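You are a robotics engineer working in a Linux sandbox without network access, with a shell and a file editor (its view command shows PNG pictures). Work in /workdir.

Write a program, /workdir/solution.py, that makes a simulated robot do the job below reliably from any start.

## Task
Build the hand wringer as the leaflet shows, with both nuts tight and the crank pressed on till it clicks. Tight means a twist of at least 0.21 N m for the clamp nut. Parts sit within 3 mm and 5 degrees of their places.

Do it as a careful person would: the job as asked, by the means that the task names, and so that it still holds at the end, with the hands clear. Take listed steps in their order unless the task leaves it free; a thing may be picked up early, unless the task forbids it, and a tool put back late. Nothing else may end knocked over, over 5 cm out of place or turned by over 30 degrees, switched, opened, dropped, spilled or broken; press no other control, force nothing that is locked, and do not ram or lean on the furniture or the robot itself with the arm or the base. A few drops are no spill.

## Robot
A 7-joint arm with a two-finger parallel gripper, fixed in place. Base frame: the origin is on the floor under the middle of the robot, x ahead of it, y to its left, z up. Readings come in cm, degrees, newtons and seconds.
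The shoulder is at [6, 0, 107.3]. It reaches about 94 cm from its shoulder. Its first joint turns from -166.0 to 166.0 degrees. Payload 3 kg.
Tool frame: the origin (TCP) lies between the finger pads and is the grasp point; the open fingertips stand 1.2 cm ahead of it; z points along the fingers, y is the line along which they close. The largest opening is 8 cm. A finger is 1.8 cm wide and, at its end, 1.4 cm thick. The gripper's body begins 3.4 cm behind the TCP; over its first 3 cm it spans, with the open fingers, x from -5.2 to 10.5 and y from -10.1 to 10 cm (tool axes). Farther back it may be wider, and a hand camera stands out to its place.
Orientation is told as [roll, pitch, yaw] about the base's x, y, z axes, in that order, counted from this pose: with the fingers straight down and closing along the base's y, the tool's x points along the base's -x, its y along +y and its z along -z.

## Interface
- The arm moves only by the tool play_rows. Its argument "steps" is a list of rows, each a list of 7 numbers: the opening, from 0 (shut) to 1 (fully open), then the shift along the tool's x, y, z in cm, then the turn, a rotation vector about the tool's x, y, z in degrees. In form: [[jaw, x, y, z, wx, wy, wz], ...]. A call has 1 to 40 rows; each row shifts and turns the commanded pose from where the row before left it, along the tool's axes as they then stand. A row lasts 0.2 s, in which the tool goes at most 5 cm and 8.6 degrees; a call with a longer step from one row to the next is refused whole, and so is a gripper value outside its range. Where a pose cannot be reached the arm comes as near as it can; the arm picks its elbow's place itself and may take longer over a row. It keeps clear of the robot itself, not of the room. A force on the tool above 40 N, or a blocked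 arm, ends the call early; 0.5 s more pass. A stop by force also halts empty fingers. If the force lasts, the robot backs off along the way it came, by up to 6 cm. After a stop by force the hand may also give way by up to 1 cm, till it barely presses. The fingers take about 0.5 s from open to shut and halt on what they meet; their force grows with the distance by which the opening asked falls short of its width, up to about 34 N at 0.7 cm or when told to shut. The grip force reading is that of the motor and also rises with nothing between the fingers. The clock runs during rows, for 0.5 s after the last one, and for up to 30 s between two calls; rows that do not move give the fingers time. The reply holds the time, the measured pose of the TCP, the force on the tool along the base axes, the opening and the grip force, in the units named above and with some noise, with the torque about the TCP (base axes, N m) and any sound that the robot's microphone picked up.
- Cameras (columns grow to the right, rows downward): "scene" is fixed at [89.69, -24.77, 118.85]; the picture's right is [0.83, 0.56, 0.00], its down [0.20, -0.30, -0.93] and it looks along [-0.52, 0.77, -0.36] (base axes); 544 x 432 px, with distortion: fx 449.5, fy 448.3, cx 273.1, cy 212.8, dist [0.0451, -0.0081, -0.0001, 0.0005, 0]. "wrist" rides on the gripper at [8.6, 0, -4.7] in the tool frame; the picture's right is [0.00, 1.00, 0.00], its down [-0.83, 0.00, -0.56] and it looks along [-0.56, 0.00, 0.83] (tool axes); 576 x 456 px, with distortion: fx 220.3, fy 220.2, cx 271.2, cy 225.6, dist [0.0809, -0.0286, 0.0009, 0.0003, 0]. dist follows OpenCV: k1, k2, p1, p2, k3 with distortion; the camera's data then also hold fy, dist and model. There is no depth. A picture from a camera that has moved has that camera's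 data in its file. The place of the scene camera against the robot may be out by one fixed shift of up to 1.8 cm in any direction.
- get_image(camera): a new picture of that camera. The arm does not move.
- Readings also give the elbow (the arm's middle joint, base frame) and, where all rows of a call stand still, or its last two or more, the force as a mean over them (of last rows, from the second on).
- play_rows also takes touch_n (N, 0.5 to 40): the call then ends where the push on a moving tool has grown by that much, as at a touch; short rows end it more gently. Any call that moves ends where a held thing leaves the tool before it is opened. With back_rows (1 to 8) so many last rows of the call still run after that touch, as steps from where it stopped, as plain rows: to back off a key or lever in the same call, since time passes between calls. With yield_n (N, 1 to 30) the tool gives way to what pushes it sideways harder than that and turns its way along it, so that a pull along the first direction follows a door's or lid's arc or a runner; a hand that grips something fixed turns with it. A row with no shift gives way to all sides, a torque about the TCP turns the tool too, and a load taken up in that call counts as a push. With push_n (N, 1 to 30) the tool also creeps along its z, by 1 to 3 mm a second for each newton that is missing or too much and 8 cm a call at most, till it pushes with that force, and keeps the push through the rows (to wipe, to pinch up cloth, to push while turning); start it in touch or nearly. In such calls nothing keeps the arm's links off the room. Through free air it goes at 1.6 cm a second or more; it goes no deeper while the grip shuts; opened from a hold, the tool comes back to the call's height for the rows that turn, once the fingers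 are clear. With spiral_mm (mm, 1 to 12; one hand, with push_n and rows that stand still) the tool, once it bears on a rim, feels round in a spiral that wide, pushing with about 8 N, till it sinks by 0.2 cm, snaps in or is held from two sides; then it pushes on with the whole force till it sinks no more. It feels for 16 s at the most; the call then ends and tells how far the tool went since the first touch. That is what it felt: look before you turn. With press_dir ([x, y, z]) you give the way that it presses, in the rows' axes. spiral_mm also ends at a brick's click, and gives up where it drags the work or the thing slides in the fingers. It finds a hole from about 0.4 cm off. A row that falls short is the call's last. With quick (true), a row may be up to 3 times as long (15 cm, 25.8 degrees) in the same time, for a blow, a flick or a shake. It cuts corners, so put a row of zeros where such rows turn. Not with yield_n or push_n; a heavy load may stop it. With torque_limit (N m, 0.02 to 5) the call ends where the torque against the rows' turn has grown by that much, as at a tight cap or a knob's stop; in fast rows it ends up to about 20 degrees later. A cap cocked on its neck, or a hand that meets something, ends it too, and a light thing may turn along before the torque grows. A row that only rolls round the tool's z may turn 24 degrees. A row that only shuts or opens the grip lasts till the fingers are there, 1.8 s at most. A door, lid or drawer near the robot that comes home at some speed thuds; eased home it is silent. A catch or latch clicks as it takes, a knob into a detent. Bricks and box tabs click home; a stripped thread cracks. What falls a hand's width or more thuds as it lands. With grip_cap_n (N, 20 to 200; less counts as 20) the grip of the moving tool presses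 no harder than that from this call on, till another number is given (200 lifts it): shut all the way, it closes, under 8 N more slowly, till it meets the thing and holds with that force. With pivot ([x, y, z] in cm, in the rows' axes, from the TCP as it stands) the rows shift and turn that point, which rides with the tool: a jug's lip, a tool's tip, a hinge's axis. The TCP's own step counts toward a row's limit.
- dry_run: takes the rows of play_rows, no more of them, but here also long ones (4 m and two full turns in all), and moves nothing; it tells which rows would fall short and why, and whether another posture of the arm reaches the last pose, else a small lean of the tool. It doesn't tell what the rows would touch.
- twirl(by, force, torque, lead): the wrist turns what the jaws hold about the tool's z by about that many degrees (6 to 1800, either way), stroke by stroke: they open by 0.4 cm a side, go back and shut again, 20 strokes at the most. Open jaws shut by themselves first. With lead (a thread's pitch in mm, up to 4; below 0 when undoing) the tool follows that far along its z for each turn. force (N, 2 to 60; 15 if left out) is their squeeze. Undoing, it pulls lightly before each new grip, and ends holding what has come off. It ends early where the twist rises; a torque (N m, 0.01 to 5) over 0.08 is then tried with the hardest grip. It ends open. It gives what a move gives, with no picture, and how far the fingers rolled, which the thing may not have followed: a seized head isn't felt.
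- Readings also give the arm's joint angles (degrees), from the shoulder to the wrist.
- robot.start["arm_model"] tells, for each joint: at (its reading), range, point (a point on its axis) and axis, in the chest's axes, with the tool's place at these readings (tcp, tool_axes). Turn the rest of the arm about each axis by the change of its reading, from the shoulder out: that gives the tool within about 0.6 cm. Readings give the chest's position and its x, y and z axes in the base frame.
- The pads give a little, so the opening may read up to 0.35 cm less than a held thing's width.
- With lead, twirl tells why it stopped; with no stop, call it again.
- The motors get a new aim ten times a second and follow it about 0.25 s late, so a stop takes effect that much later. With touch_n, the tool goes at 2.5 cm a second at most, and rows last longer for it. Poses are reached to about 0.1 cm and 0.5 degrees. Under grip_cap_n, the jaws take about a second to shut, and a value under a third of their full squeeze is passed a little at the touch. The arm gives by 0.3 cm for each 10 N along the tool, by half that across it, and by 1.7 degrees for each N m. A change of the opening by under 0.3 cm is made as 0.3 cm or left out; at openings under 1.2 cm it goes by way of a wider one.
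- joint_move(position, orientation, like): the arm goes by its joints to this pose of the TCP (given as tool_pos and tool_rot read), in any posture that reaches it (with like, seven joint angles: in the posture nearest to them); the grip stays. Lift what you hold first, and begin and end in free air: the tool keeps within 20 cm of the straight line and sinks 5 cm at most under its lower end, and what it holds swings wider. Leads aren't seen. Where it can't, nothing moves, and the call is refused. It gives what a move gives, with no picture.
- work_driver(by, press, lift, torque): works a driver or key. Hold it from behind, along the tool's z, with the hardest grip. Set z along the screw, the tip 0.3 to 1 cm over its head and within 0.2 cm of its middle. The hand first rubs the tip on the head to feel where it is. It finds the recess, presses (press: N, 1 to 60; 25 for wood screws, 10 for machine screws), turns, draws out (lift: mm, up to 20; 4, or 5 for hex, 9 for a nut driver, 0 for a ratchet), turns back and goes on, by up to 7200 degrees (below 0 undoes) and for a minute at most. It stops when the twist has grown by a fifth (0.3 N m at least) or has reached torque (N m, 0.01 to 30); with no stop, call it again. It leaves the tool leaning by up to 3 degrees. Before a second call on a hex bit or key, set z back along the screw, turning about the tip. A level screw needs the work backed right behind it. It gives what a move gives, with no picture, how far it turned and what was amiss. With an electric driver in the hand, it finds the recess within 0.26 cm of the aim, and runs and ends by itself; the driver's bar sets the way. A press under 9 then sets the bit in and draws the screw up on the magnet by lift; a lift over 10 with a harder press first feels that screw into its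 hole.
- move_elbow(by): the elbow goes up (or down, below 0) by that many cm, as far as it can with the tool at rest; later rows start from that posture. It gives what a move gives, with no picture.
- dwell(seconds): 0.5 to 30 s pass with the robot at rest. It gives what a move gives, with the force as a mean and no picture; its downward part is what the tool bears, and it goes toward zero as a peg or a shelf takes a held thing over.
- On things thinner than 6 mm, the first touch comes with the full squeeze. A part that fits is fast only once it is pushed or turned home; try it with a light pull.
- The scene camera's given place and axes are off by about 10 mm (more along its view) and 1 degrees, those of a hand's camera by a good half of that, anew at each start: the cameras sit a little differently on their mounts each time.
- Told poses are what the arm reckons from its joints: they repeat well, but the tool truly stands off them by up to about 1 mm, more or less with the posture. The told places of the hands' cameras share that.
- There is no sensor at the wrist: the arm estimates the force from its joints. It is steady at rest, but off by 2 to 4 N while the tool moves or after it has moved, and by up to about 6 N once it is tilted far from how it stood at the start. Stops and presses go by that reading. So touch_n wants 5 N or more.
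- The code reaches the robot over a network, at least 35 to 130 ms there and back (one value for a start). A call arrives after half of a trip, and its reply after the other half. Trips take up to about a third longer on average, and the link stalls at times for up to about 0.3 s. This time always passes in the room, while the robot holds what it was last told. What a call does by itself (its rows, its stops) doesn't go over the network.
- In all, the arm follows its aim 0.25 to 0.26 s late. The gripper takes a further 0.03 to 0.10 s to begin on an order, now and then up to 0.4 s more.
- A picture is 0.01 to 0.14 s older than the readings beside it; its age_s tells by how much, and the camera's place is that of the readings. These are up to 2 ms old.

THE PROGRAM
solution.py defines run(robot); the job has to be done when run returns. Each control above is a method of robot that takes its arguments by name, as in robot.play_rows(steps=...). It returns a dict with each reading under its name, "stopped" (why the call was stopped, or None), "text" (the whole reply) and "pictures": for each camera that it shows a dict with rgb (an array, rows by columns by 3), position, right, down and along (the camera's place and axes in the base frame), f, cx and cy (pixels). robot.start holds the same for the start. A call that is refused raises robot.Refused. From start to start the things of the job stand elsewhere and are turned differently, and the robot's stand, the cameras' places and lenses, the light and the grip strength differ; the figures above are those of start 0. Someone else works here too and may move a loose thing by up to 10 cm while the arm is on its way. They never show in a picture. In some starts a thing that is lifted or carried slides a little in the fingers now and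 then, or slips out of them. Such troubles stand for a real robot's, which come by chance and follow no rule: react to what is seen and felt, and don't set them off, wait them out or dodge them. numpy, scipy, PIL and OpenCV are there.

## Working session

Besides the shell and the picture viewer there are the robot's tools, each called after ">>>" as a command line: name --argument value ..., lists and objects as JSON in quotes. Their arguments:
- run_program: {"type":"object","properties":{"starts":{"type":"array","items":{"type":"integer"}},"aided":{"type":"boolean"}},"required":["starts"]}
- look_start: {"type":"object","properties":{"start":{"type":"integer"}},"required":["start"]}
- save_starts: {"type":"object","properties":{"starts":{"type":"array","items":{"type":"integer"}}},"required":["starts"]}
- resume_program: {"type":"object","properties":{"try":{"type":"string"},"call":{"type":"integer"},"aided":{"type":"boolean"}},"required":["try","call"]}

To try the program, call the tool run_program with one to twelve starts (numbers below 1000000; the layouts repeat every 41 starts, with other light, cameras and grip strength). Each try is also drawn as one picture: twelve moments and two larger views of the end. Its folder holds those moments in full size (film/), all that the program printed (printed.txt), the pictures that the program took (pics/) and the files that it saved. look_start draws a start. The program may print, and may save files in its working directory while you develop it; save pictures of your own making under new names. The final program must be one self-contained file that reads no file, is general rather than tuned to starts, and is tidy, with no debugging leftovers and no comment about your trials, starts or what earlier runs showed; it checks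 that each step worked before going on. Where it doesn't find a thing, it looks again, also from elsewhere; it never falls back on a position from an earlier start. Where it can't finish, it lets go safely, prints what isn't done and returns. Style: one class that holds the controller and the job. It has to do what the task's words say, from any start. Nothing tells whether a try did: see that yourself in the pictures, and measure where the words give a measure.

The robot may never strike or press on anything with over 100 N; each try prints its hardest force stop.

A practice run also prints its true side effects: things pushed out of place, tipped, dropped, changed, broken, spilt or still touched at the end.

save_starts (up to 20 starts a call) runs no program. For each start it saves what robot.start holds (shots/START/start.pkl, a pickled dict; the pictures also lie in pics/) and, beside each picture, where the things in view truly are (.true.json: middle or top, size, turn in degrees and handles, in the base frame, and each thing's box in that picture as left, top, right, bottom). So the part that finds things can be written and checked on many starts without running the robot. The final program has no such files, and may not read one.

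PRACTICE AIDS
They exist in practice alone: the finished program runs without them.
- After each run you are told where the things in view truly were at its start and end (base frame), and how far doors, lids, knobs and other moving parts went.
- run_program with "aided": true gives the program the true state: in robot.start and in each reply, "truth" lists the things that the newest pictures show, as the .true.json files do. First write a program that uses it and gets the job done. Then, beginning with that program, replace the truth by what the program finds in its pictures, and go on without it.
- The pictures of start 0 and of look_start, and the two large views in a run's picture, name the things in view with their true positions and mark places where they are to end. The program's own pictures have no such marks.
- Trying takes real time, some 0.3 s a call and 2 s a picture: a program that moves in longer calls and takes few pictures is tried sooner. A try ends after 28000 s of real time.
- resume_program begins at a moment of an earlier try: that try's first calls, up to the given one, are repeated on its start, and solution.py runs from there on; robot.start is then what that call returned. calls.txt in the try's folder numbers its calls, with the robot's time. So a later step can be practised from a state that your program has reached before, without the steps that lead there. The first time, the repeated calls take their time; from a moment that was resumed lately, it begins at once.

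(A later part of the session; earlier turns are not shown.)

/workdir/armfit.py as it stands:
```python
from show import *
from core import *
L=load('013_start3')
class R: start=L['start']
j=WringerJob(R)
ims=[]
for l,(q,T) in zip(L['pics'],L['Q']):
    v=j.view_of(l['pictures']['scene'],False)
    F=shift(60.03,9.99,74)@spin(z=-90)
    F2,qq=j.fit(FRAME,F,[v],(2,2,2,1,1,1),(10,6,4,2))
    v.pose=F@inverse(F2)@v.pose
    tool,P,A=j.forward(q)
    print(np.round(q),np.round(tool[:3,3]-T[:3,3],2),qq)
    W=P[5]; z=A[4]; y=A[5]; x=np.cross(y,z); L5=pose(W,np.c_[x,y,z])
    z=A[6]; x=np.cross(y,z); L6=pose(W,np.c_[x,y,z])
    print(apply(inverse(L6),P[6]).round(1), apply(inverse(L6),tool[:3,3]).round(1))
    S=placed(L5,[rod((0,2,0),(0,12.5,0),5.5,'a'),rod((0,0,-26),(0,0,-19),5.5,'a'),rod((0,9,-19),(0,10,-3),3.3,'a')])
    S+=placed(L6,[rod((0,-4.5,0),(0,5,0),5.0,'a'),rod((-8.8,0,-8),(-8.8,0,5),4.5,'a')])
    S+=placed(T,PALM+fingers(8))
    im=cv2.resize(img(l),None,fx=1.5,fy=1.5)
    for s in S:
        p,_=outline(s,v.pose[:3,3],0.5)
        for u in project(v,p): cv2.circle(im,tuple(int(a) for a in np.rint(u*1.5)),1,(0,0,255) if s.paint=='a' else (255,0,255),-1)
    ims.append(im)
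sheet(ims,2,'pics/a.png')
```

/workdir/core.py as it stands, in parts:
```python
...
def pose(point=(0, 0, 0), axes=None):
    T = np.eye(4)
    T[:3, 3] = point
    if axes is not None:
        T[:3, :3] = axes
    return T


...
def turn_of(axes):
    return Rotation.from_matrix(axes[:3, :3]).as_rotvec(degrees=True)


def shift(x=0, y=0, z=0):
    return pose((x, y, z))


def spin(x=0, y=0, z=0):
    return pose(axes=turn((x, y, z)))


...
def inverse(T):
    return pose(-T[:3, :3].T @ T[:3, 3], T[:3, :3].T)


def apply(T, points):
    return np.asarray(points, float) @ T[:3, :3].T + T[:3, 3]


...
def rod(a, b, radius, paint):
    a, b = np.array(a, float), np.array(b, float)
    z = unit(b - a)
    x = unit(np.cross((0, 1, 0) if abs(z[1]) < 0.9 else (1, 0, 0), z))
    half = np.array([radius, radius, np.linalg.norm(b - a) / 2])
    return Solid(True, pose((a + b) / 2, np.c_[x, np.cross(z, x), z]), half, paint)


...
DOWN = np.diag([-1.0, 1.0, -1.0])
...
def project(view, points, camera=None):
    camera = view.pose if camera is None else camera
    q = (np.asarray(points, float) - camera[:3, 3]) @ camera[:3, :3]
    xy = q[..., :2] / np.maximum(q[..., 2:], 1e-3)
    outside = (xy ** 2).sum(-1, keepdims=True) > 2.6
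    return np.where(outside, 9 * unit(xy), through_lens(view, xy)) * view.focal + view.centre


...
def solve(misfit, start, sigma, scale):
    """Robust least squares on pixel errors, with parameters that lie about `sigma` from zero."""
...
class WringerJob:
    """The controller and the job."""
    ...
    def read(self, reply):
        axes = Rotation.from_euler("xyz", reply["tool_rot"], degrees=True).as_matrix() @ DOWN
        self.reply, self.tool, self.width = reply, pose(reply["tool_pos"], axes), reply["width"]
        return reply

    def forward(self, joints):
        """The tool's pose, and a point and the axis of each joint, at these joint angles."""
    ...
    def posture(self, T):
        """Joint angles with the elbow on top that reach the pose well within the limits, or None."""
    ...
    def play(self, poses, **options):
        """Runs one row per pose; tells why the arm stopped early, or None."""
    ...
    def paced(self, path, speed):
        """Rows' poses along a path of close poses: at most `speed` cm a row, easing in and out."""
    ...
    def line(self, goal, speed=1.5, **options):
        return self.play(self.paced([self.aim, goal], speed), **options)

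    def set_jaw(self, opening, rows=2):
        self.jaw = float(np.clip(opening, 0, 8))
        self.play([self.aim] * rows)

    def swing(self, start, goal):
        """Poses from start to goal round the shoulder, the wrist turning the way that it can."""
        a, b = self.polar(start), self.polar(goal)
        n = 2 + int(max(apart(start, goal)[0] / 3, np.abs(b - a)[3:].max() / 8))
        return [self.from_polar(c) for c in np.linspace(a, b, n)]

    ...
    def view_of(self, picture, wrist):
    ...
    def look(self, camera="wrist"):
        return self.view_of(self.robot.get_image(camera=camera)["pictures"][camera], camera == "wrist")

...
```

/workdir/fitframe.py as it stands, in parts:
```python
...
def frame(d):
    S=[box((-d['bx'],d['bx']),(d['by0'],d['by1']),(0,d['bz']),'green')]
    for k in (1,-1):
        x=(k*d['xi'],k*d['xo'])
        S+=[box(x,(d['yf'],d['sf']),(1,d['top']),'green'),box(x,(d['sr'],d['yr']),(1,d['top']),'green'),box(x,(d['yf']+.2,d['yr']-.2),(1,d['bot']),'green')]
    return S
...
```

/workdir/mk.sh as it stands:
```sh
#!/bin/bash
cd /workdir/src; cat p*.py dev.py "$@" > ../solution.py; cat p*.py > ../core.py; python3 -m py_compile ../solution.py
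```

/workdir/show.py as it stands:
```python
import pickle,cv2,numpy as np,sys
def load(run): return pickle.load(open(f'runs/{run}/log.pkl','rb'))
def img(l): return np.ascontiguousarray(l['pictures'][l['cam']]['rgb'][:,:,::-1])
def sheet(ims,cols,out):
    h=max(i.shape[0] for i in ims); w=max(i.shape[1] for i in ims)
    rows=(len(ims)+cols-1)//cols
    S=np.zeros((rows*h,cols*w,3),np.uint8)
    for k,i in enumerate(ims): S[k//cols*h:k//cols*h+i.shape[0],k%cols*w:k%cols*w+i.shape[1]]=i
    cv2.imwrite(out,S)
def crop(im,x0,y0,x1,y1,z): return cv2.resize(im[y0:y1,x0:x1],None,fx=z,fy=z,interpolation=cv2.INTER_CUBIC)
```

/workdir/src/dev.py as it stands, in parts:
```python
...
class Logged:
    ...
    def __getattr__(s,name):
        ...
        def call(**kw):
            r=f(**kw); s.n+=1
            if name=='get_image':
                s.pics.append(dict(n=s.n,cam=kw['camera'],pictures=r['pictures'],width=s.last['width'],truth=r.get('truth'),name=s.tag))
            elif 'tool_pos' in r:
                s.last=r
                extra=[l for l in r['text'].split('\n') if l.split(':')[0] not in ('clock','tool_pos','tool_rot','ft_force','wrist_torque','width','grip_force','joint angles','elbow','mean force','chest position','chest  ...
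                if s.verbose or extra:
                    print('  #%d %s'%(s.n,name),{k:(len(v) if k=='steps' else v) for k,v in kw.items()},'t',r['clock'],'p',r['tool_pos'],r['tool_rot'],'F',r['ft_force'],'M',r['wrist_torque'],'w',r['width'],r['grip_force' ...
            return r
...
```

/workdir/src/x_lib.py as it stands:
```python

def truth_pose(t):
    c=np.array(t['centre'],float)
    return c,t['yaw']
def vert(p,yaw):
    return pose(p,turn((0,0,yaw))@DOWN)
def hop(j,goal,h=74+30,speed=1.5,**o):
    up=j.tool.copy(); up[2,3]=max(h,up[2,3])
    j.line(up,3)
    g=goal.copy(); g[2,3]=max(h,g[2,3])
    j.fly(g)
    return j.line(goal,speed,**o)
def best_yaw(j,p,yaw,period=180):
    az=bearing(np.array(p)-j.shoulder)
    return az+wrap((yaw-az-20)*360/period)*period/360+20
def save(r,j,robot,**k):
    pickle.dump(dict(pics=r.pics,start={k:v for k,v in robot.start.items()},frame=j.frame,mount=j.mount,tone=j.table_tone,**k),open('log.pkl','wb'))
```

View /workdir/pics/a.png

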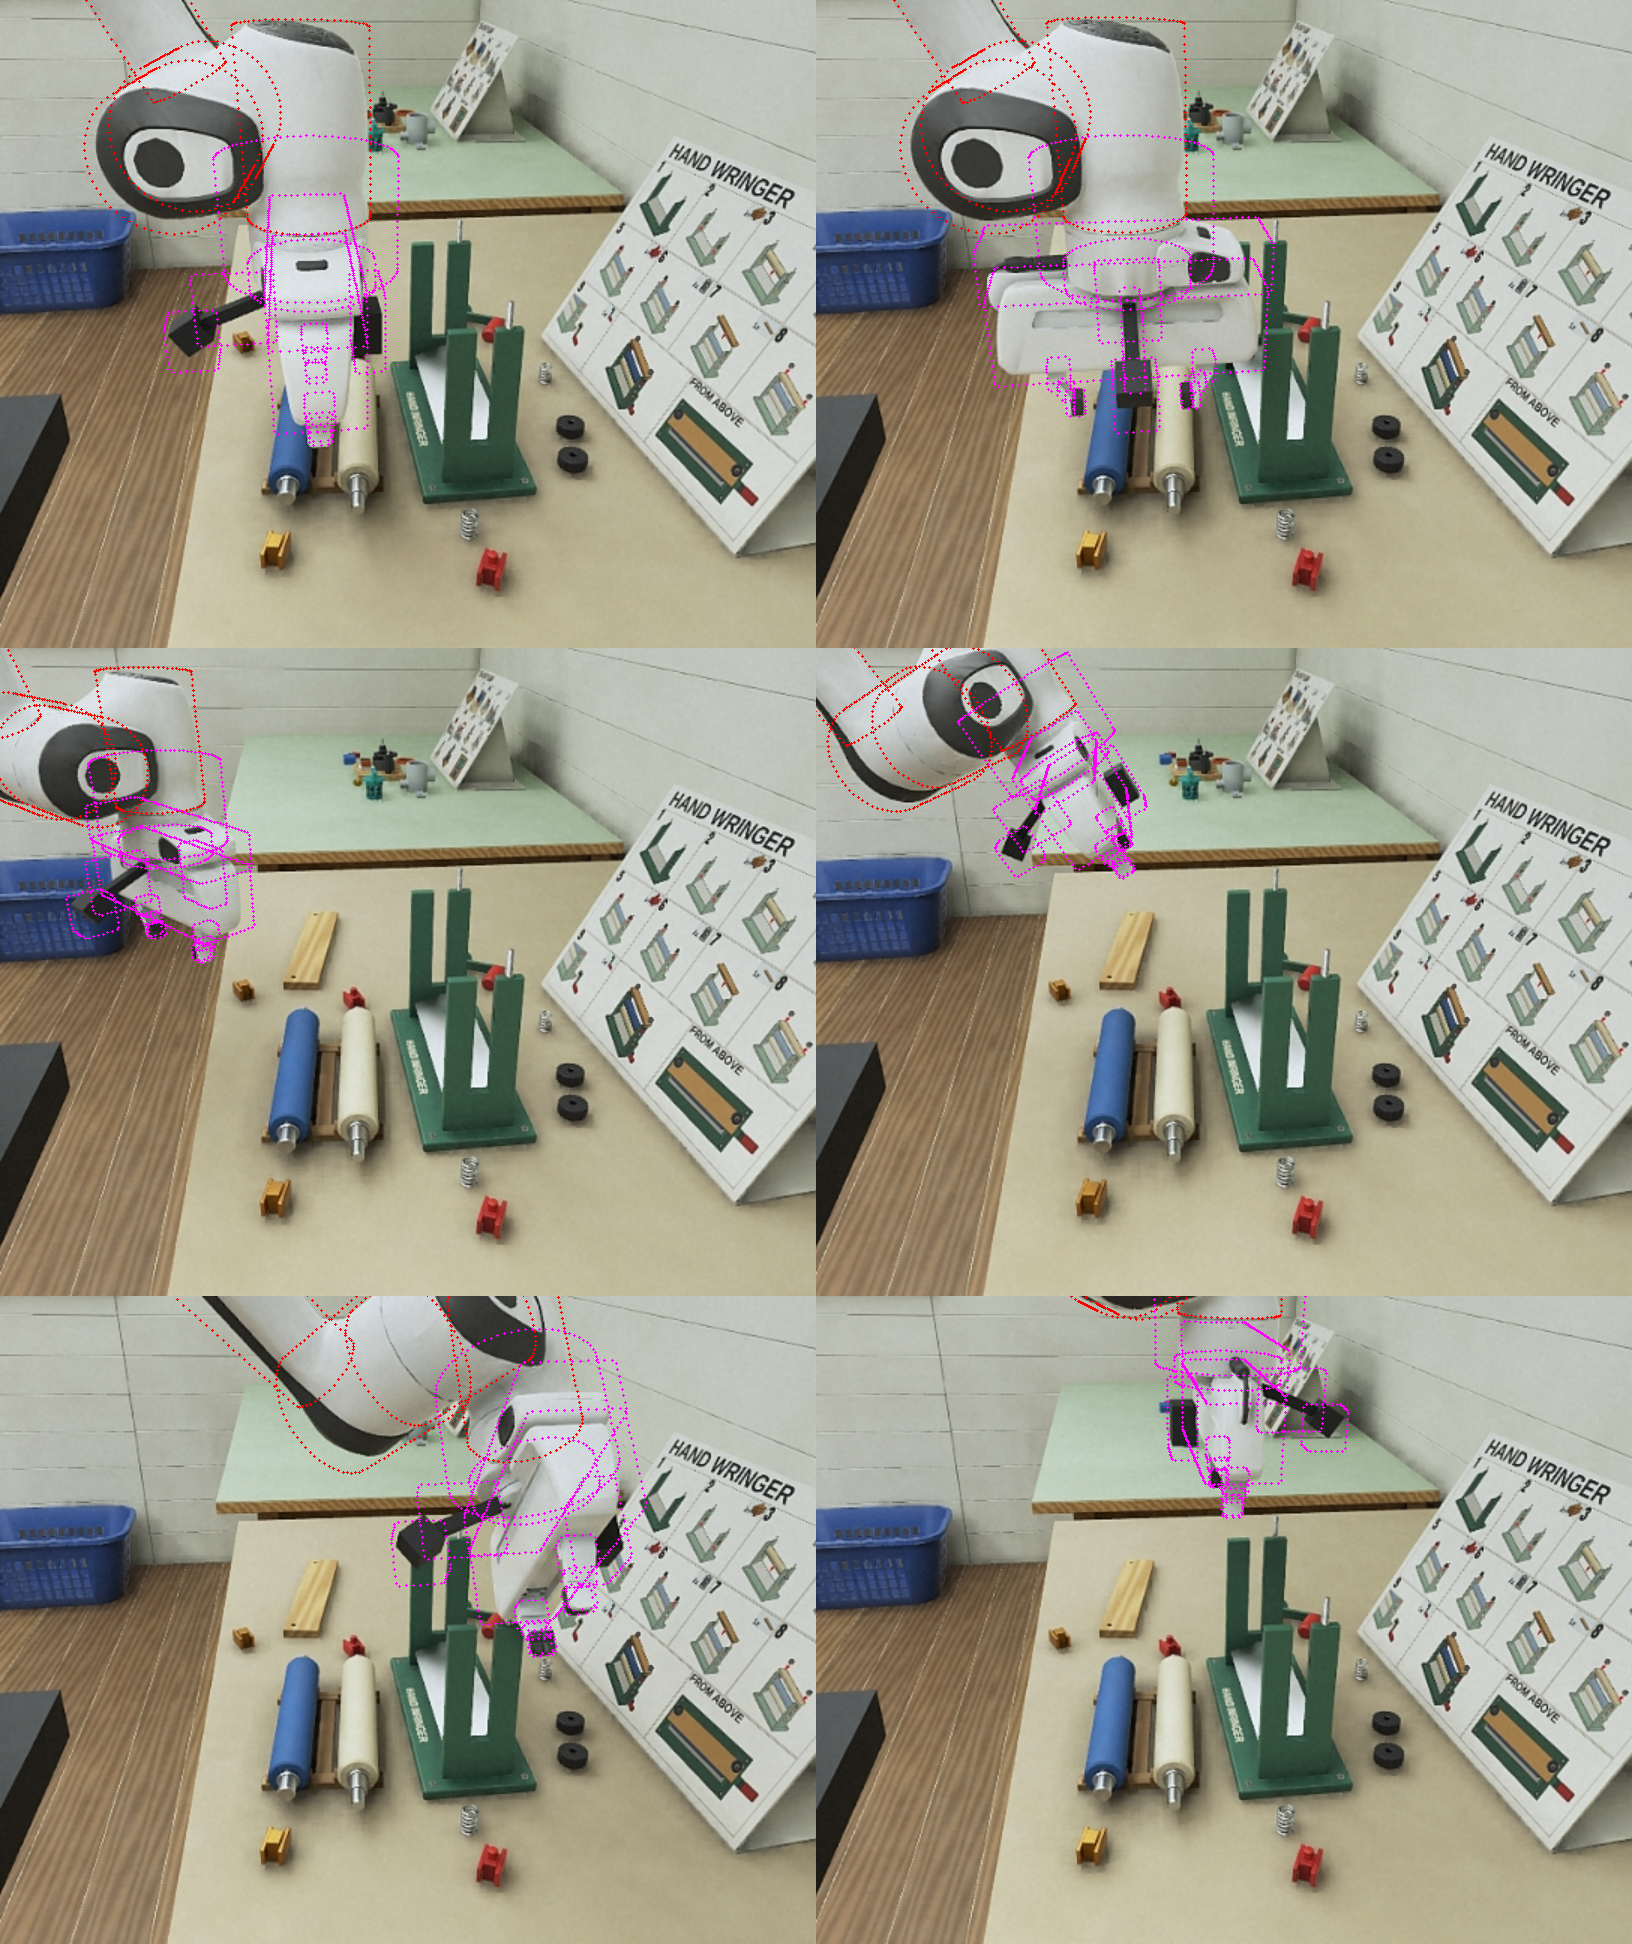

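```bash
cd /workdir
python3 - <<'EOF'
p='/workdir/src/dev.py'; s=open(p).read()
s=s.replace("""if l.split(':')[0] not in (""","""if not l.startswith(('hardest press','stops so far')) and l.split(':')[0] not in (""")
open(p,'w').write(s)
EOF
cat > src/e_5.py <<'EOF'
def run(robot):
    print(list(robot.start.keys()))
    r=Logged(robot)
    if 'arm_model' not in r.start: r.start=dict(r.start,arm_model=pickle.load(open('/workdir/shots/3/start.pkl','rb'))['arm_model'])
    j=WringerJob(r); r.verbose=False
    F=shift(60.03,9.99,74)@spin(z=-90); j.frame=F
    def say(t): print(t,'#',r.n,j.reply['tool_pos'],j.reply['tool_rot'],'F',j.reply['ft_force'],'M',j.reply['wrist_torque'],'w',j.width,np.round(j.reply['joint angles']))
    def truth(name):
        v=j.look(); print([(t['centre'],t['yaw'],t['tilt']) for t in r.pics[-1]['truth'] if t['name']==name])
    try:
        j.jaw=3
        G=spin(y=20)@vert((0,0,0),0)
        hop(j,shift(72.7,17.7,82)@G,speed=1.5); j.look(); say('above')
        j.line(shift(72.7,17.7,76.1)@G,0.8); say('at')
        j.set_jaw(0,3); say('grip'); j.look()
        g=lambda z: pose(apply(F,(-11,0,z)))@G
        hop(j,g(20.5)); j.look()
        j.line(g(17.4),0.3,touch_n=10); say('spring'); j.look()
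        j.set_jaw(3,3); truth('pressure spring')
        B=shift(45.8,43.9,74)@spin(z=80); G=vert((0,0,1.35),0)
        j.jaw=7
        hop(j,shift(z=8)@B@G,speed=2); j.look()
        j.line(B@G,1); j.set_jaw(0,3); say('grip'); j.look()
        g=lambda z: F@shift(0,1,z)@G
        hop(j,g(21)); say('hover'); truth('wringer beam')
        j.line(g(17.0),0.3,touch_n=10); say('beam'); truth('wringer beam')
        j.set_jaw(6.5,3); truth('wringer beam')
        j.line(shift(z=10)@j.aim,2); j.look(); j.look('scene')
    finally:
        save(r,j,robot)
EOF
./mk.sh x_lib.py e_5.py; tail -3 runs/012_start3/calls.txt
```

```text
108 199.0 s get_image
109 201.0 s play_rows
110 201.2 s get_image
```

>>> resume_program --try "012_start3" --call 109 --aided true

```text
start 3: the program ran to its end; ended at 257 s after 33 calls; force stops 0; side effects: none; picture: runs/014_start3/film.png
truly, at the start (base frame, cm): drive roller middle [49.3, 7.0, 76.7], turned 175.0 degrees; top roller middle [43.0, 8.5, 76.7], turned 175.0 degrees; bronze block middle [36.4, 30.3, 75.1], turned -159.0 degrees; pressure block middle [50.3, 26.0, 75.4], turned 16.0 degrees; pressure spring middle [72.7, 17.7, 75.2], turned -72.0 degrees; bronze block middle [41.0, -8.3, 75.1], turned -14.0 degrees; pressure block middle [58.6, -12.8, 75.4], turned 154.0 degrees; pressure spring middle [57.9, -7.4, 75.2], turned 55.0 degrees; wringer beam middle [45.8, 43.9, 74.6], turned 80.0 degrees; clamp nut middle [72.0, 6.7, 74.8], turned 95.0 degrees; clamp nut middle [70.3, 1.0, 74.8], turned 142.0 degrees; wringer crank middle [67.5, 32.5, 75.0], turned -32.0 degrees; roller rest middle [46.0, 8.2, 74.7], turned -95.0 degrees; wringer leaflet middle [87.3, 8.8, 87.3], turned -84.0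 degrees
truly, at the end (base frame, cm): drive roller middle [60.0, 9.1, 82.4], turned 0.0 degrees; top roller middle [60.0, 9.9, 86.1], turned 180.0 degrees; pressure block middle [60.0, 21.0, 88.3], turned -90.0 degrees; bronze block middle [60.0, -1.0, 80.5], turned -90.0 degrees; pressure block middle [60.0, -1.1, 88.3], turned 90.0 degrees; pressure spring middle [60.0, -1.0, 89.9], turned -28.0 degrees; wringer beam middle [61.1, 10.0, 91.9], turned -90.0 degrees; clamp nut middle [72.0, 6.7, 74.8], turned 95.0 degrees; clamp nut middle [70.3, 1.0, 74.8], turned 142.0 degrees; roller rest middle [46.0, 8.2, 74.7], turned -95.0 degrees; wringer leaflet middle [87.4, 8.8, 87.3], turned -84.0 degrees
['stopped', 'text', 'clock', 'tool_pos', 'tool_rot', 'ft_force', 'wrist_torque', 'width', 'grip_force', 'joint angles', 'elbow', "joints allow a turn about the tool's z of", 'chest position', 'chest axes', 'hardest press of base, trunk or arm so far', 'stops so far', 'truth', 'pictures', 'arm_model']
above # 4 [72.8, 17.71, 81.97] [0.1, 20.0, 0.1] F [-2.8, -0.5, -0.2] M [0.06, -0.33, 0.03] w 3.02 [10. 56.  5. 66.  1. 77. 14.]
at # 5 [72.81, 17.77, 76.36] [0.3, 19.2, 0.1] F [-2.8, -1.5, 4.9] M [0.3, -0.35, 0.04] w 3.02 [11. 62.  5. 65.  1. 72. 13.]
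grip # 6 [72.79, 17.8, 76.33] [0.2, 19.5, 0.1] F [-1.1, -0.3, 3.8] M [0.19, -0.08, 0.01] w 1.42 [11. 62.  5. 65.  1. 72. 13.]
spring # 12 [60.13, 20.98, 91.36] [0.1, 20.1, -0.1] F [-0.1, -0.3, 0.1] M [0.27, 0.05, 0.18] w 1.42 [ 13.  27.   7. 103.   4.  69.  18.]
[([60.0, 21.0, 89.9], -73.0, 1), ([60.0, -1.0, 89.9], -28.0, 1)]
grip # 21 [45.78, 43.88, 75.33] [0.3, 0.0, 80.2] F [-0.5, -1.5, -0.2] M [0.41, -0.06, -0.19] w 4.54 [ 31.  40.  15. 115. -21.  28. -18.]
hover # 25 [61.08, 10.03, 96.31] [0.1, 0.0, -90.3] F [-0.2, -2.3, -2.1] M [0.35, -0.12, 0.05] w 4.54 [ 10.  10.   1. 123.  -0.  47. 101.]
[([61.1, 10.0, 95.6], -90.0, 0)]
beam # 27 [61.03, 10.0, 92.64] [0.3, 0.0, -90.2] F [-0.9, -2.7, 4.2] M [0.7, -0.11, -0.07] w 4.54 [ 10.  13.   1. 125.  -0.  42. 101.]
[([61.1, 10.0, 91.9], -90.0, 0)]
[([61.1, 10.0, 91.9], -90.0, 0)]
```

```bash
cd /workdir
cat > src/e_6.py <<'EOF'
def run(robot):
    r=Logged(robot); j=WringerJob(r); Q=[]
    def say(t): print(t,j.reply['clock'],j.reply['tool_pos'],j.reply['tool_rot'],np.round(j.reply['joint angles']),j.reply['elbow'])
    def fly(T):
        P=j.paced(j.swing(j.aim,T),4.5); q0=j.reply['joint angles']; j.play(P); Q.append((q0,P,j.reply['joint angles'])); say('fly')
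    def up():
        j.read(r.move_elbow(by=30)); j.aim=j.tool; say('elbow')
    def jm(T,q):
        e=Rotation.from_matrix(T[:3,:3]@DOWN).as_euler('xyz',degrees=True)
        try: j.read(r.joint_move(position=T[:3,3].tolist(),orientation=e.tolist(),like=[float(a) for a in q])); j.aim=j.tool; say('jm %s'%np.round(q))
        except r.Refused as x: print('refused',x)
    try:
        A=vert((40,-15,110),120); B=shift(45,25,110)@spin(y=-30)@vert((0,0,0),0); C=shift(55,-25,110)@spin(x=-40)@vert((0,0,0),0); D=vert((65,-25,110),-60)
        for T in (A,B,C,D):
            fly(T); up(); print('   ik',np.round(j.posture(T)))
            fly(shift(z=-12)@T); fly(T)
        for T in (A,B,C,D):
            jm(T,j.posture(T))
        q=j.posture(D); q[2]=40; q[0]-=25
        jm(D,q); fly(shift(z=-20)@D); fly(D)
    finally:
        save(r,j,robot,Q=Q)
EOF
./mk.sh x_lib.py e_6.py
```

```text
(no output)
```

>>> run_program --starts '[3]' --aided true

```text
start 3: the program ran to its end; ended at 54 s after 23 calls; force stops 0; side effects: none; picture: runs/015_start3/film.png
truly, at the start (base frame, cm): drive roller middle [49.3, 7.0, 76.7], turned 175.0 degrees; top roller middle [43.0, 8.5, 76.7], turned 175.0 degrees; bronze block middle [36.4, 30.3, 75.1], turned -159.0 degrees; pressure block middle [50.3, 26.0, 75.4], turned 16.0 degrees; pressure spring middle [72.7, 17.7, 75.2], turned -72.0 degrees; bronze block middle [41.0, -8.3, 75.1], turned -14.0 degrees; pressure block middle [58.6, -12.8, 75.4], turned 154.0 degrees; pressure spring middle [57.9, -7.4, 75.2], turned 55.0 degrees; wringer beam middle [45.8, 43.9, 74.6], turned 80.0 degrees; clamp nut middle [72.0, 6.7, 74.8], turned 95.0 degrees; clamp nut middle [70.3, 1.0, 74.8], turned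 142.0 degrees; wringer crank middle [67.5, 32.5, 75.0], turned -32.0 degrees; roller rest middle [46.0, 8.2, 74.7], turned -95.0 degrees; wringer leaflet middle [87.3, 8.8, 87.3], turned -84.0 degrees
truly, at the end (base frame, cm): drive roller middle [49.3, 7.0, 76.7], turned 175.0 degrees; top roller middle [43.0, 8.5, 76.7], turned 175.0 degrees; bronze block middle [36.4, 30.3, 75.1], turned -159.0 degrees; pressure block middle [50.3, 26.0, 75.4], turned 16.0 degrees; pressure spring middle [72.7, 17.7, 75.2], turned -72.0 degrees; bronze block middle [41.0, -8.3, 75.1], turned -14.0 degrees; pressure block middle [58.6, -12.8, 75.4], turned 154.0 degrees; pressure spring middle [57.9, -7.4, 75.2], turned 55.0 degrees; wringer beam middle [45.8, 43.9, 74.6], turned 80.0 degrees; clamp nut middle [72.0, 6.7, 74.8], turned 95.0 degrees; clamp nut middle [70.3, 1.0, 74.8], turned 142.0 degrees; wringer crank middle [67.5, 32.5, 75.0], turned -32.0 degrees
  68.] [4.79, 3.89, 139.71]
fly 17.7 [45.06, 25.06, 110.02] [0.3, -29.9, -0.1] [ 20. -27.  15. 150. -18.  33.  48.] [-1.7, -0.6, 138.99]
fly 21.3 [54.83, -25.1, 109.84] [-40.0, 0.2, -0.4] [-12.  -6.  -6. 127. -48.  56.  10.] [10.91, -1.8, 139.49]
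  #10 move_elbow {'by': 30} t 22.2 p [54.84, -25.05, 109.84] [-40.0, 0.2, -0.3] F [-1.6, -0.6, -1.9] M [0.08, 0.16, 0.19] w 8.0 0.1 q [-12, -6, -6, 127, -48, 56, 10] out of reach, approached as far as the arm can: row 1
elbow 22.2 [54.84, -25.05, 109.84] [-40.0, 0.2, -0.3] [-12.  -6.  -6. 127. -48.  56.  10.] [10.81, -1.81, 139.5]
   ik [-18.  -6.   0. 127. -48.  56.   9.]
fly 23.9 [55.02, -25.01, 98.04] [-40.0, 0.1, 0.1] [-13.   5.  -6. 131. -58.  45.  23.] [16.29, -3.3, 138.09]
fly 25.5 [54.97, -24.94, 110.08] [-39.9, 0.1, 0.1] [-12.  -6.  -6. 127. -48.  56.   9.] [10.7, -1.8, 139.59]
fly 28.5 [65.0, -24.95, 110.1] [0.2, -0.3, -60.0] [-16.  15.  -8.  94.   2.  70.  36.] [21.3, -5.51, 135.72]
  #14 move_elbow {'by': 30} t 29.5 p [64.99, -24.94, 110.1] [0.2, -0.3, -59.9] F [-1.2, -0.4, -1.1] M [-0.04, -0.08, -0.09] w 8.0 0.1 q [-16, 15, -8, 94, 2, 70, 36] out of reach, approached as far as the arm can: row 1
elbow 29.5 [64.99, -24.94, 110.1] [0.2, -0.3, -59.9] [-16.  15.  -8.  94.   2.  70.  36.] [21.19, -5.49, 135.7]
   ik [-23.  15.   0.  94.  -0.  71.  37.]
fly 31.1 [64.95, -24.95, 98.0] [0.1, 0.4, -59.9] [-16.  21.  -8. 104.   4.  56.  34.] [24.0, -6.3, 133.81]
fly 32.7 [64.95, -24.96, 109.98] [0.1, 0.3, -59.9] [-15.  16.  -9.  94.   3.  71.  35.] [21.4, -5.5, 135.58]
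jm [ -24.  -33.    0.  146.    0.   67. -144.] 37.7 [39.99, -14.98, 110.05] [0.0, 0.3, 119.9] [ -22.  -33.   -2.  146.   -1.   66. -143.] [-3.6, 3.61, 138.29]
jm [ 36. -26.   0. 149. -30.  36.  57.] 43.2 [45.04, 24.98, 110.0] [0.0, -30.1, 0.1] [ 35. -26.   0. 149. -30.  36.  56.] [0.59, -3.7, 139.3]
jm [-18.  -6.   0. 127. -48.  56.   9.] 45.7 [55.02, -25.08, 109.99] [-39.9, 0.2, 0.0] [-16.  -5.  -2. 126. -48.  56.   9.] [10.9, -1.69, 139.49]
jm [-23.  15.   0.  94.  -0.  71.  37.] 47.7 [65.08, -24.97, 109.96] [-0.1, 0.2, -60.1] [-20.  16.  -4.  94.   1.  71.  36.] [21.31, -5.99, 135.49]
jm [-48.  15.  40.  94.  -0.  71.  37.] 49.4 [64.95, -25.01, 110.0] [0.0, 0.2, -60.0] [-51.  18.  33.  94. -10.  72.  43.] [19.59, -9.9, 135.31]
fly 51.5 [65.06, -25.02, 89.94] [0.0, -0.3, -60.1] [-48.  31.  28. 106. -19.  48.  49.] [23.91, -14.2, 130.7]
fly 53.5 [65.0, -24.93, 110.06] [0.0, -0.4, -60.1] [-52.  18.  33.  94. -10.  71.  44.] [19.61, -9.82, 135.3]
```

```bash
cd /workdir && cut -c1-300 runs/015_start3/printed.txt
```

```text
fly 4.2 [40.03, -15.01, 110.05] [-0.1, 0.1, 120.1] [   7.  -37.  -27.  146.  -17.   69. -129.] [-6.59, -5.41, 136.88]
  #2 move_elbow {'by': 30} t 5.3 p [40.05, -15.01, 110.05] [-0.1, 0.1, 120.0] F [-3.0, -0.2, -1.1] M [-0.01, -0.38, -0.1] w 8.0 0.1 q [1, -36, -22, 146, -14, 68, -132] out of reach, approached as far as the arm can: row 1
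elbow 5.3 [40.05, -15.01, 110.05] [-0.1, 0.1, 120.0] [   1.  -36.  -22.  146.  -14.   68. -132.] [-6.09, -3.4, 137.5]
   ik [ -24.  -33.    0.  146.    0.   67. -144.]
fly 7.0 [39.96, -14.93, 98.01] [0.1, -0.1, 120.0] [   2.  -26.  -27.  157.  -16.   47. -132.] [-1.0, -4.01, 138.88]
fly 8.6 [39.93, -14.97, 110.0] [0.0, 0.0, 120.0] [   1.  -36.  -22.  146.  -13.   68. -132.] [-6.09, -3.21, 137.51]
fly 12.9 [44.91, 25.06, 110.05] [-0.1, -30.0, 0.2] [ -7. -36.  43. 150.  12.  32.  26.] [-6.81, 7.2, 136.51]
  #6 move_elbow {'by': 30} t 14.4 p [44.94, 25.02, 110.05] [-0.2, -30.0, 0.3] F [-3.0, -2.0, -0.6] M [0.46, -0.26, -0.13] w 8.0 0.2 q [20, -28, 16, 150, -18, 33, 48] out of reach, approached as far as the arm can: row 1
elbow 14.4 [44.94, 25.02, 110.05] [-0.2, -30.0, 0.3] [ 20. -28.  16. 150. -18.  33.  48.] [-1.89, -0.5, 139.01]
   ik [ 36. -26.   0. 149. -30.  36.  57.]
fly 16.1 [44.92, 25.06, 97.95] [0.3, -30.0, -0.1] [  4. -15.  29. 156. -38.  14.  68.] [4.79, 3.89, 139.71]
fly 17.7 [45.06, 25.06, 110.02] [0.3, -29.9, -0.1] [ 20. -27.  15. 150. -18.  33.  48.] [-1.7, -0.6, 138.99]
fly 21.3 [54.83, -25.1, 109.84] [-40.0, 0.2, -0.4] [-12.  -6.  -6. 127. -48.  56.  10.] [10.91, -1.8, 139.49]
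  #10 move_elbow {'by': 30} t 22.2 p [54.84, -25.05, 109.84] [-40.0, 0.2, -0.3] F [-1.6, -0.6, -1.9] M [0.08, 0.16, 0.19] w 8.0 0.1 q [-12, -6, -6, 127, -48, 56, 10] out of reach, approached as far as the arm can: row 1
elbow 22.2 [54.84, -25.05, 109.84] [-40.0, 0.2, -0.3] [-12.  -6.  -6. 127. -48.  56.  10.] [10.81, -1.81, 139.5]
   ik [-18.  -6.   0. 127. -48.  56.   9.]
fly 23.9 [55.02, -25.01, 98.04] [-40.0, 0.1, 0.1] [-13.   5.  -6. 131. -58.  45.  23.] [16.29, -3.3, 138.09]
fly 25.5 [54.97, -24.94, 110.08] [-39.9, 0.1, 0.1] [-12.  -6.  -6. 127. -48.  56.   9.] [10.7, -1.8, 139.59]
fly 28.5 [65.0, -24.95, 110.1] [0.2, -0.3, -60.0] [-16.  15.  -8.  94.   2.  70.  36.] [21.3, -5.51, 135.72]
  #14 move_elbow {'by': 30} t 29.5 p [64.99, -24.94, 110.1] [0.2, -0.3, -59.9] F [-1.2, -0.4, -1.1] M [-0.04, -0.08, -0.09] w 8.0 0.1 q [-16, 15, -8, 94, 2, 70, 36] out of reach, approached as far as the arm can: row 1
elbow 29.5 [64.99, -24.94, 110.1] [0.2, -0.3, -59.9] [-16.  15.  -8.  94.   2.  70.  36.] [21.19, -5.49, 135.7]
   ik [-23.  15.   0.  94.  -0.  71.  37.]
fly 31.1 [64.95, -24.95, 98.0] [0.1, 0.4, -59.9] [-16.  21.  -8. 104.   4.  56.  34.] [24.0, -6.3, 133.81]
fly 32.7 [64.95, -24.96, 109.98] [0.1, 0.3, -59.9] [-15.  16.  -9.  94.   3.  71.  35.] [21.4, -5.5, 135.58]
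jm [ -24.  -33.    0.  146.    0.   67. -144.] 37.7 [39.99, -14.98, 110.05] [0.0, 0.3, 119.9] [ -22.  -33.   -2.  146.   -1.   66. -143.] [-3.6, 3.61, 138.29]
jm [ 36. -26.   0. 149. -30.  36.  57.] 43.2 [45.04, 24.98, 110.0] [0.0, -30.1, 0.1] [ 35. -26.   0. 149. -30.  36.  56.] [0.59, -3.7, 139.3]
jm [-18.  -6.   0. 127. -48.  56.   9.] 45.7 [55.02, -25.08, 109.99] [-39.9, 0.2, 0.0] [-16.  -5.  -2. 126. -48.  56.   9.] [10.9, -1.69, 139.49]
jm [-23.  15.   0.  94.  -0.  71.  37.] 47.7 [65.08, -24.97, 109.96] [-0.1, 0.2, -60.1] [-20.  16.  -4.  94.   1.  71.  36.] [21.31, -5.99, 135.49]
jm [-48.  15.  40.  94.  -0.  71.  37.] 49.4 [64.95, -25.01, 110.0] [0.0, 0.2, -60.0] [-51.  18.  33.  94. -10.  72.  43.] [19.59, -9.9, 135.31]
fly 51.5 [65.06, -25.02, 89.94] [0.0, -0.3, -60.1] [-48.  31.  28. 106. -19.  48.  49.] [23.91, -14.2, 130.7]
fly 53.5 [65.0, -24.93, 110.06] [0.0, -0.4, -60.1] [-52.  18.  33.  94. -10.  71.  44.] [19.61, -9.82, 135.3]
```

```bash
cd /workdir
cat > iktest.py <<'EOF'
from show import *
from core import *
np.set_printoptions(suppress=True,linewidth=160)
L=load('015_start3')
class R: start=L['start']
j=WringerJob(R)
def follow(q,T):
    q=np.array(q,float)
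    for _ in range(8):
        tool,points,axes=j.forward(q)
        error=np.r_[T[:3,3]-tool[:3,3],0.4*turn_of(T@inverse(tool))]
        if np.linalg.norm(error)<0.03: break
        S=np.vstack([np.radians(np.cross(axes,tool[:3,3]-points)).T,0.4*axes.T])
        q+=np.linalg.solve(S.T@S+1e-5*np.eye(7),S.T@error)
    return q
for q0,P,q1 in L['Q']:
    q=q0
    for T in P: q=follow(q,T)
    print(np.round(q1),np.round(q-q1,1))
EOF
python3 iktest.py
```

```text
[   7.  -37.  -27.  146.  -17.   69. -129.] [-0.5  0.2  0.3  0.   0.2  0.  -0.1]
[   2.  -26.  -27.  157.  -16.   47. -132.] [-0.4  0.2  0.3  0.   0.2 -0.2 -0.3]
[   1.  -36.  -22.  146.  -13.   68. -132.] [ 1.1 -0.1 -1.  -0.2 -0.6  0.1  0.5]
[ -7. -36.  43. 150.  12.  32.  26.] [-0.2  0.1  0.1  0.   0.1 -0.1  0. ]
[  4. -15.  29. 156. -38.  14.  68.] [ 0.4  0.1 -0.5 -0.2 -0.5  0.4  0.1]
[ 20. -27.  15. 150. -18.  33.  48.] [-1.4 -0.3  1.4  0.1  0.9 -0.1 -0.7]
[-12.  -6.  -6. 127. -48.  56.  10.] [ 1.  -0.1 -0.9 -0.1 -0.1 -0.1 -0.1]
[-13.   5.  -6. 131. -58.  45.  23.] [-0.2 -0.   0.1  0.1 -0.  -0.1  0.2]
[-12.  -6.  -6. 127. -48.  56.   9.] [-0.2  0.1  0.2 -0.1 -0.1 -0.1  0.2]
[-16.  15.  -8.  94.   2.  70.  36.] [-0.1  0.3 -0.  -0.3  0.   0.4 -0.1]
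[-16.  21.  -8. 104.   4.  56.  34.] [-0.1 -0.   0.1  0.1 -0.4 -0.4  0.3]
[-15.  16.  -9.  94.   3.  71.  35.] [-0.1 -0.   0.2  0.1 -0.4 -0.3  0.2]
[-48.  31.  28. 106. -19.  48.  49.] [-0.4 -0.   0.4  0.   0.1  0.3 -0.2]
[-52.  18.  33.  94. -10.  71.  44.] [ 0.1  0.2 -0.3 -0.3  0.2  0.2 -0.3]
```

```bash
cd /workdir
cat > leaf.py <<'EOF'
from show import *
from core import *
np.set_printoptions(suppress=True,linewidth=160)
ims=[]
for s in (3,0,19):
    L=load('009_start%d'%s)
    class R: start=L['start']
    j=WringerJob(R); j.mount=L['mount']; j.table_tone=L['tone']
    t=[t for t in L['start']['truth'] if 'leaflet' in t['name']][0]; print(t)
    T=shift(*t['centre'][:2],74)@spin(z=t['yaw'])
    for k in (1,5):
        l=L['pics'][k]; v=j.view_of(l['pictures']['wrist'],True); im=img(l)
        h=np.array(t['size'])/2
        for a,b,c in (((-h[0],-h[1],0),(h[0],-h[1],0),(0,0,255)),((-h[0],-h[1],0),(-h[0],h[1],2*h[2]),(0,0,255)),((h[0],-h[1],0),(h[0],h[1],2*h[2]),(0,0,255)),((-h[0],h[1],2*h[2]),(h[0],h[1],2*h[2]),(0,0,255)),((-h[0],-h[1],0),(-h[0],h[1],0),(255,0,0)),((h[0],-h[1],0),(h[0],h[1],0),(255,0,0))):
            for u in project(v,apply(T,np.linspace(a,b,40))): cv2.circle(im,tuple(int(x) for x in np.rint(u)),1,c,-1)
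        ims.append(im)
sheet(ims,3,'pics/a.png')
EOF
python3 leaf.py
```

```text
{'name': 'wringer leaflet', 'centre': [87.3, 8.8, 87.3], 'size': [42.0, 19.3, 26.5], 'yaw': -84.0, 'tilt': 0, 'foot_top_z': [74.0, 100.5]}Traceback (most recent call last):
  File "/workdir/leaf.py", line 9, in <module>
    t=[t for t in L['start']['truth'] if 'leaflet' in t['name']][0]; print(t)
      ~~~~~~~~~~~~~~~~~~~~~~~~~~~~~~~~~~~~~~~~~~~~~~~~~~~~~~~~~~^^^
IndexError: list index out of range
```

View /workdir/pics/a.png

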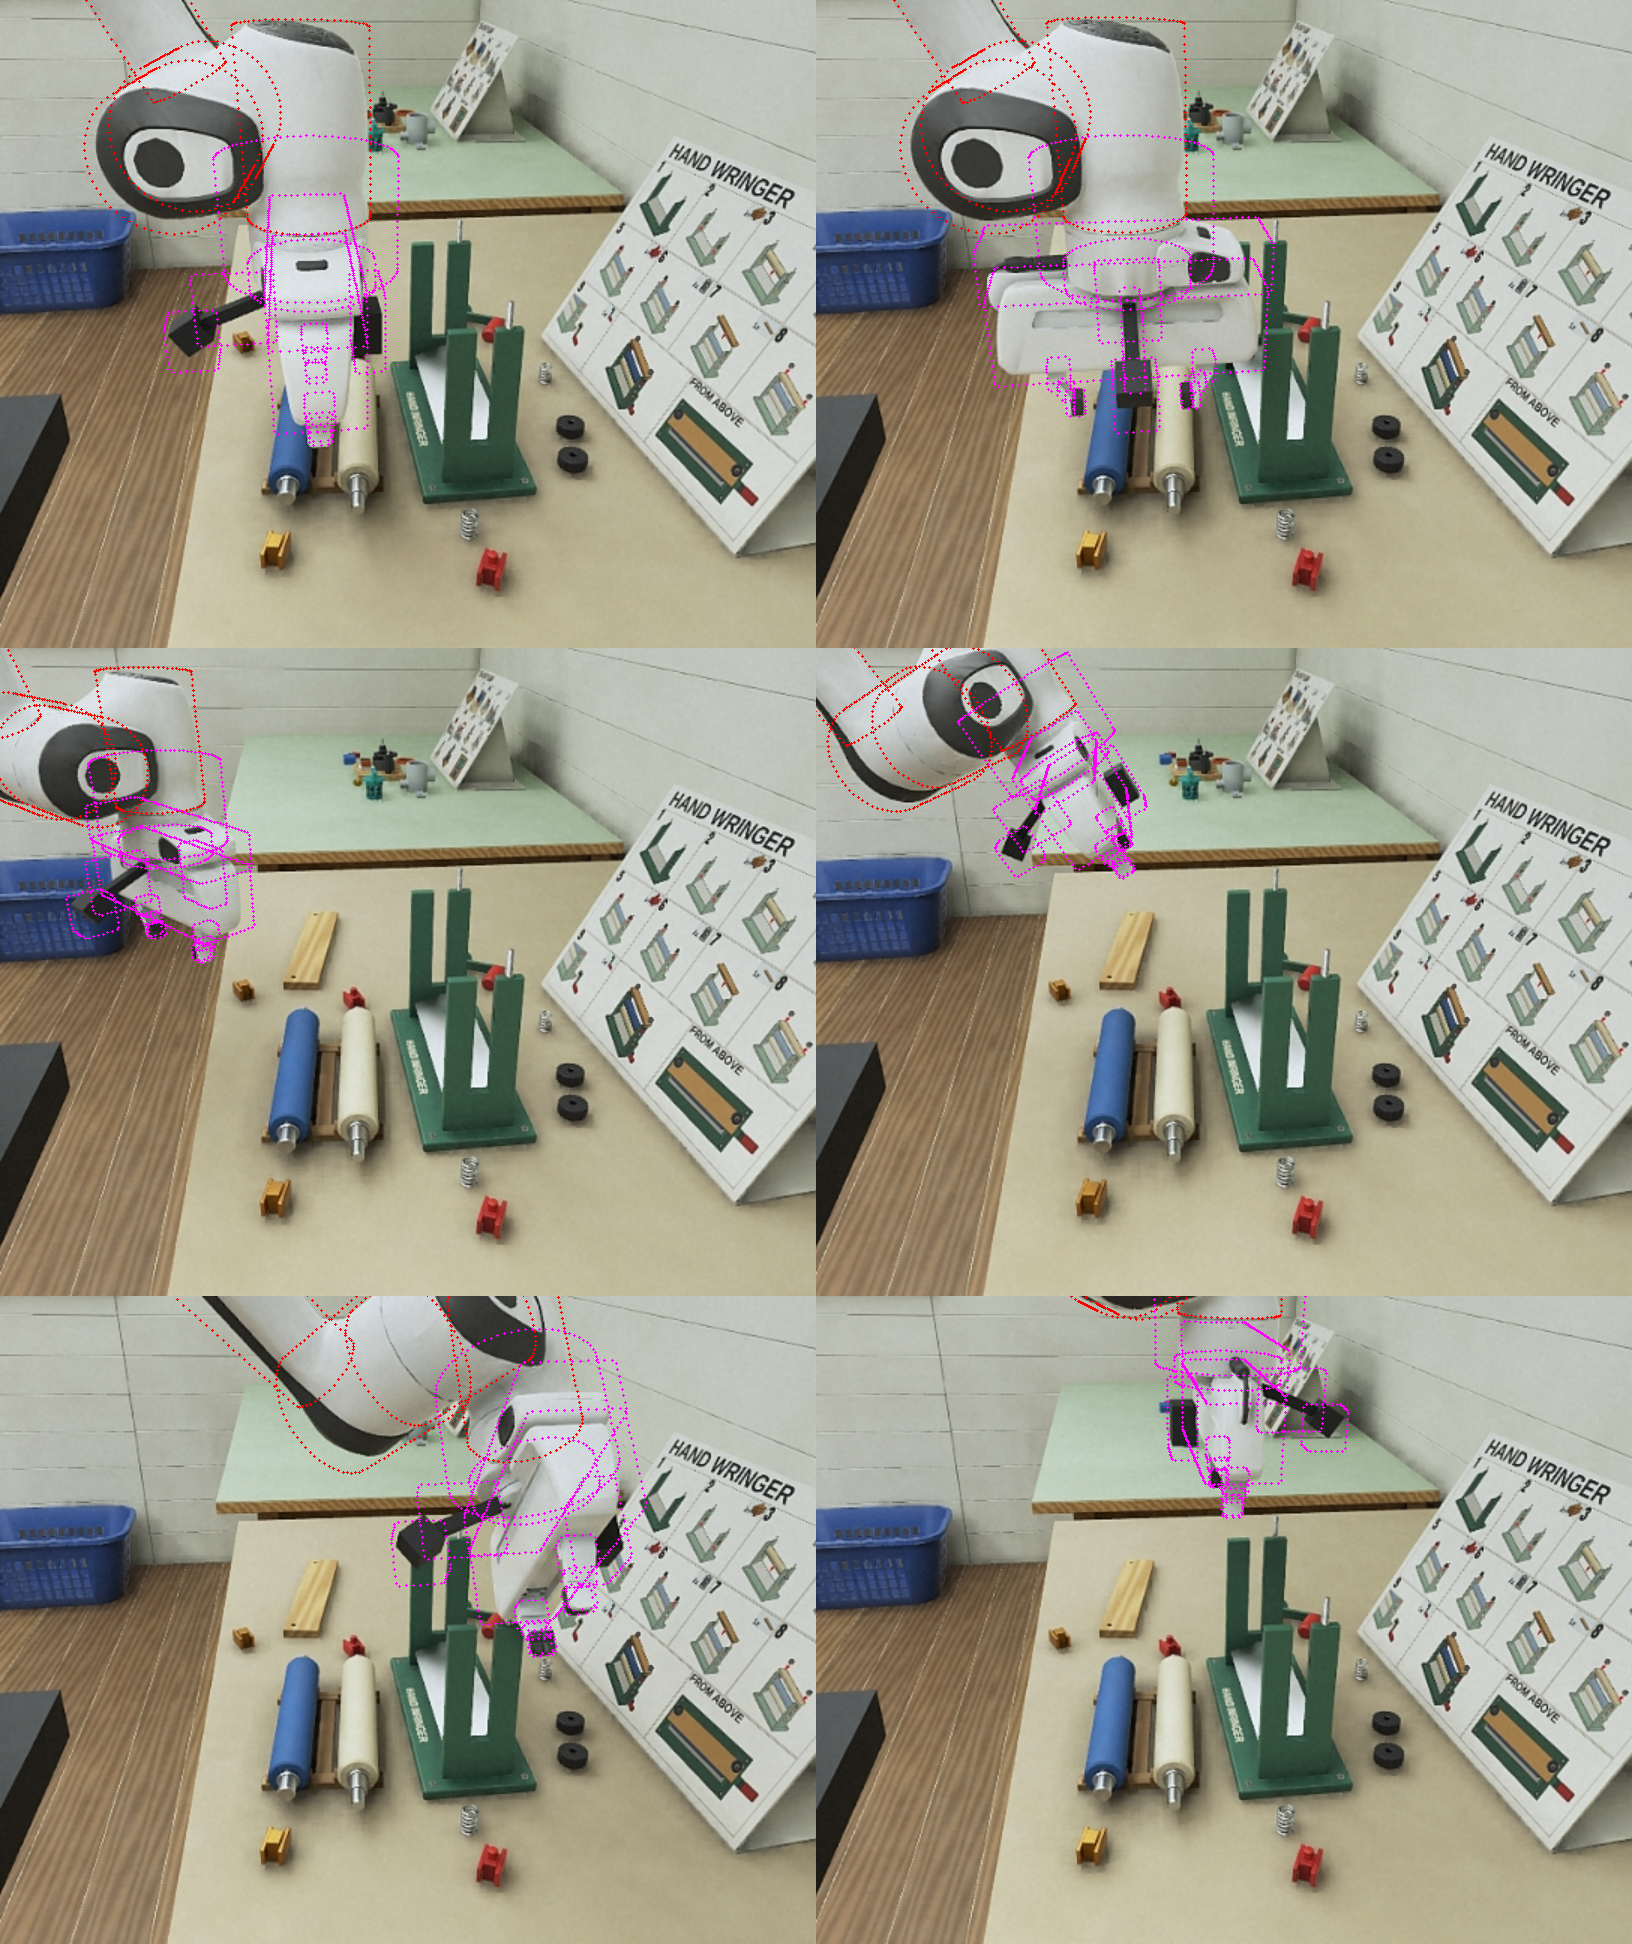

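```bash
cd /workdir && cat > sv.py <<'EOF'
from show import *
from core import *
import glob
np.set_printoptions(suppress=True,linewidth=160)
def six(T): return np.r_[T[:3,3],turn_of(T)].round(3)
def merged(L):
    out=[]
    for ts in [L['start'].get('truth') or []]+[l['truth'] or [] for l in L['pics']]:
        for t in ts:
            if not any(o['name']==t['name'] and np.linalg.norm(np.subtract(o['centre'],t['centre']))<1 for o in out): out.append(t)
    return out
def job(L):
    class R: start=L['start']
    j=WringerJob(R); j.mount=L['mount']; j.table_tone=L['tone']; j.frame=L['frame']; j.table=j.frame[2,3]
    return j
def view(j,l):
    j.width=l['width']; return j.view_of(l['pictures'][l['cam']],l['cam']=='wrist')
def dots(im,v,P,c,z=1):
    for u in project(v,P): cv2.circle(im,tuple(int(x) for x in np.rint((u+.5)*z-.5)),1,c,-1)
EOF
cat > leaf.py <<'EOF'
from sv import *
ims=[]
for s in (3,0,19):
    L=load('009_start%d'%s); j=job(L)
    t=[t for t in merged(L) if 'leaflet' in t['name']][0]; print(t)
    T=shift(*t['centre'][:2],74)@spin(z=t['yaw'])
    for k in (1,5):
        l=L['pics'][k]; v=view(j,l); im=img(l)
        h=np.array(t['size'])/2
        for a,b,c in (((-h[0],-h[1],0),(h[0],-h[1],0),(0,0,255)),((-h[0],-h[1],0),(-h[0],h[1],2*h[2]),(0,0,255)),((h[0],-h[1],0),(h[0],h[1],2*h[2]),(0,0,255)),((-h[0],h[1],2*h[2]),(h[0],h[1],2*h[2]),(0,0,255)),((-h[0],-h[1],0),(-h[0],h[1],0),(255,0,0)),((h[0],-h[1],0),(h[0],h[1],0),(255,0,0))):
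            dots(im,v,apply(T,np.linspace(a,b,40)),c)
        ims.append(im)
sheet(ims,3,'pics/a.png')
EOF
python3 leaf.py
```

```text
{'name': 'wringer leaflet', 'centre': [87.3, 8.8, 87.3], 'size': [42.0, 19.3, 26.5], 'yaw': -84.0, 'tilt': 0, 'foot_top_z': [74.0, 100.5]}
{'name': 'wringer leaflet', 'centre': [63.8, 76.0, 87.3], 'size': [42.0, 19.3, 26.5], 'yaw': -35.0, 'tilt': 0, 'foot_top_z': [74.0, 100.5]}
{'name': 'wringer leaflet', 'centre': [56.8, -59.5, 87.3], 'size': [42.0, 19.3, 26.5], 'yaw': -138.0, 'tilt': 0, 'foot_top_z': [74.0, 100.5]}
```

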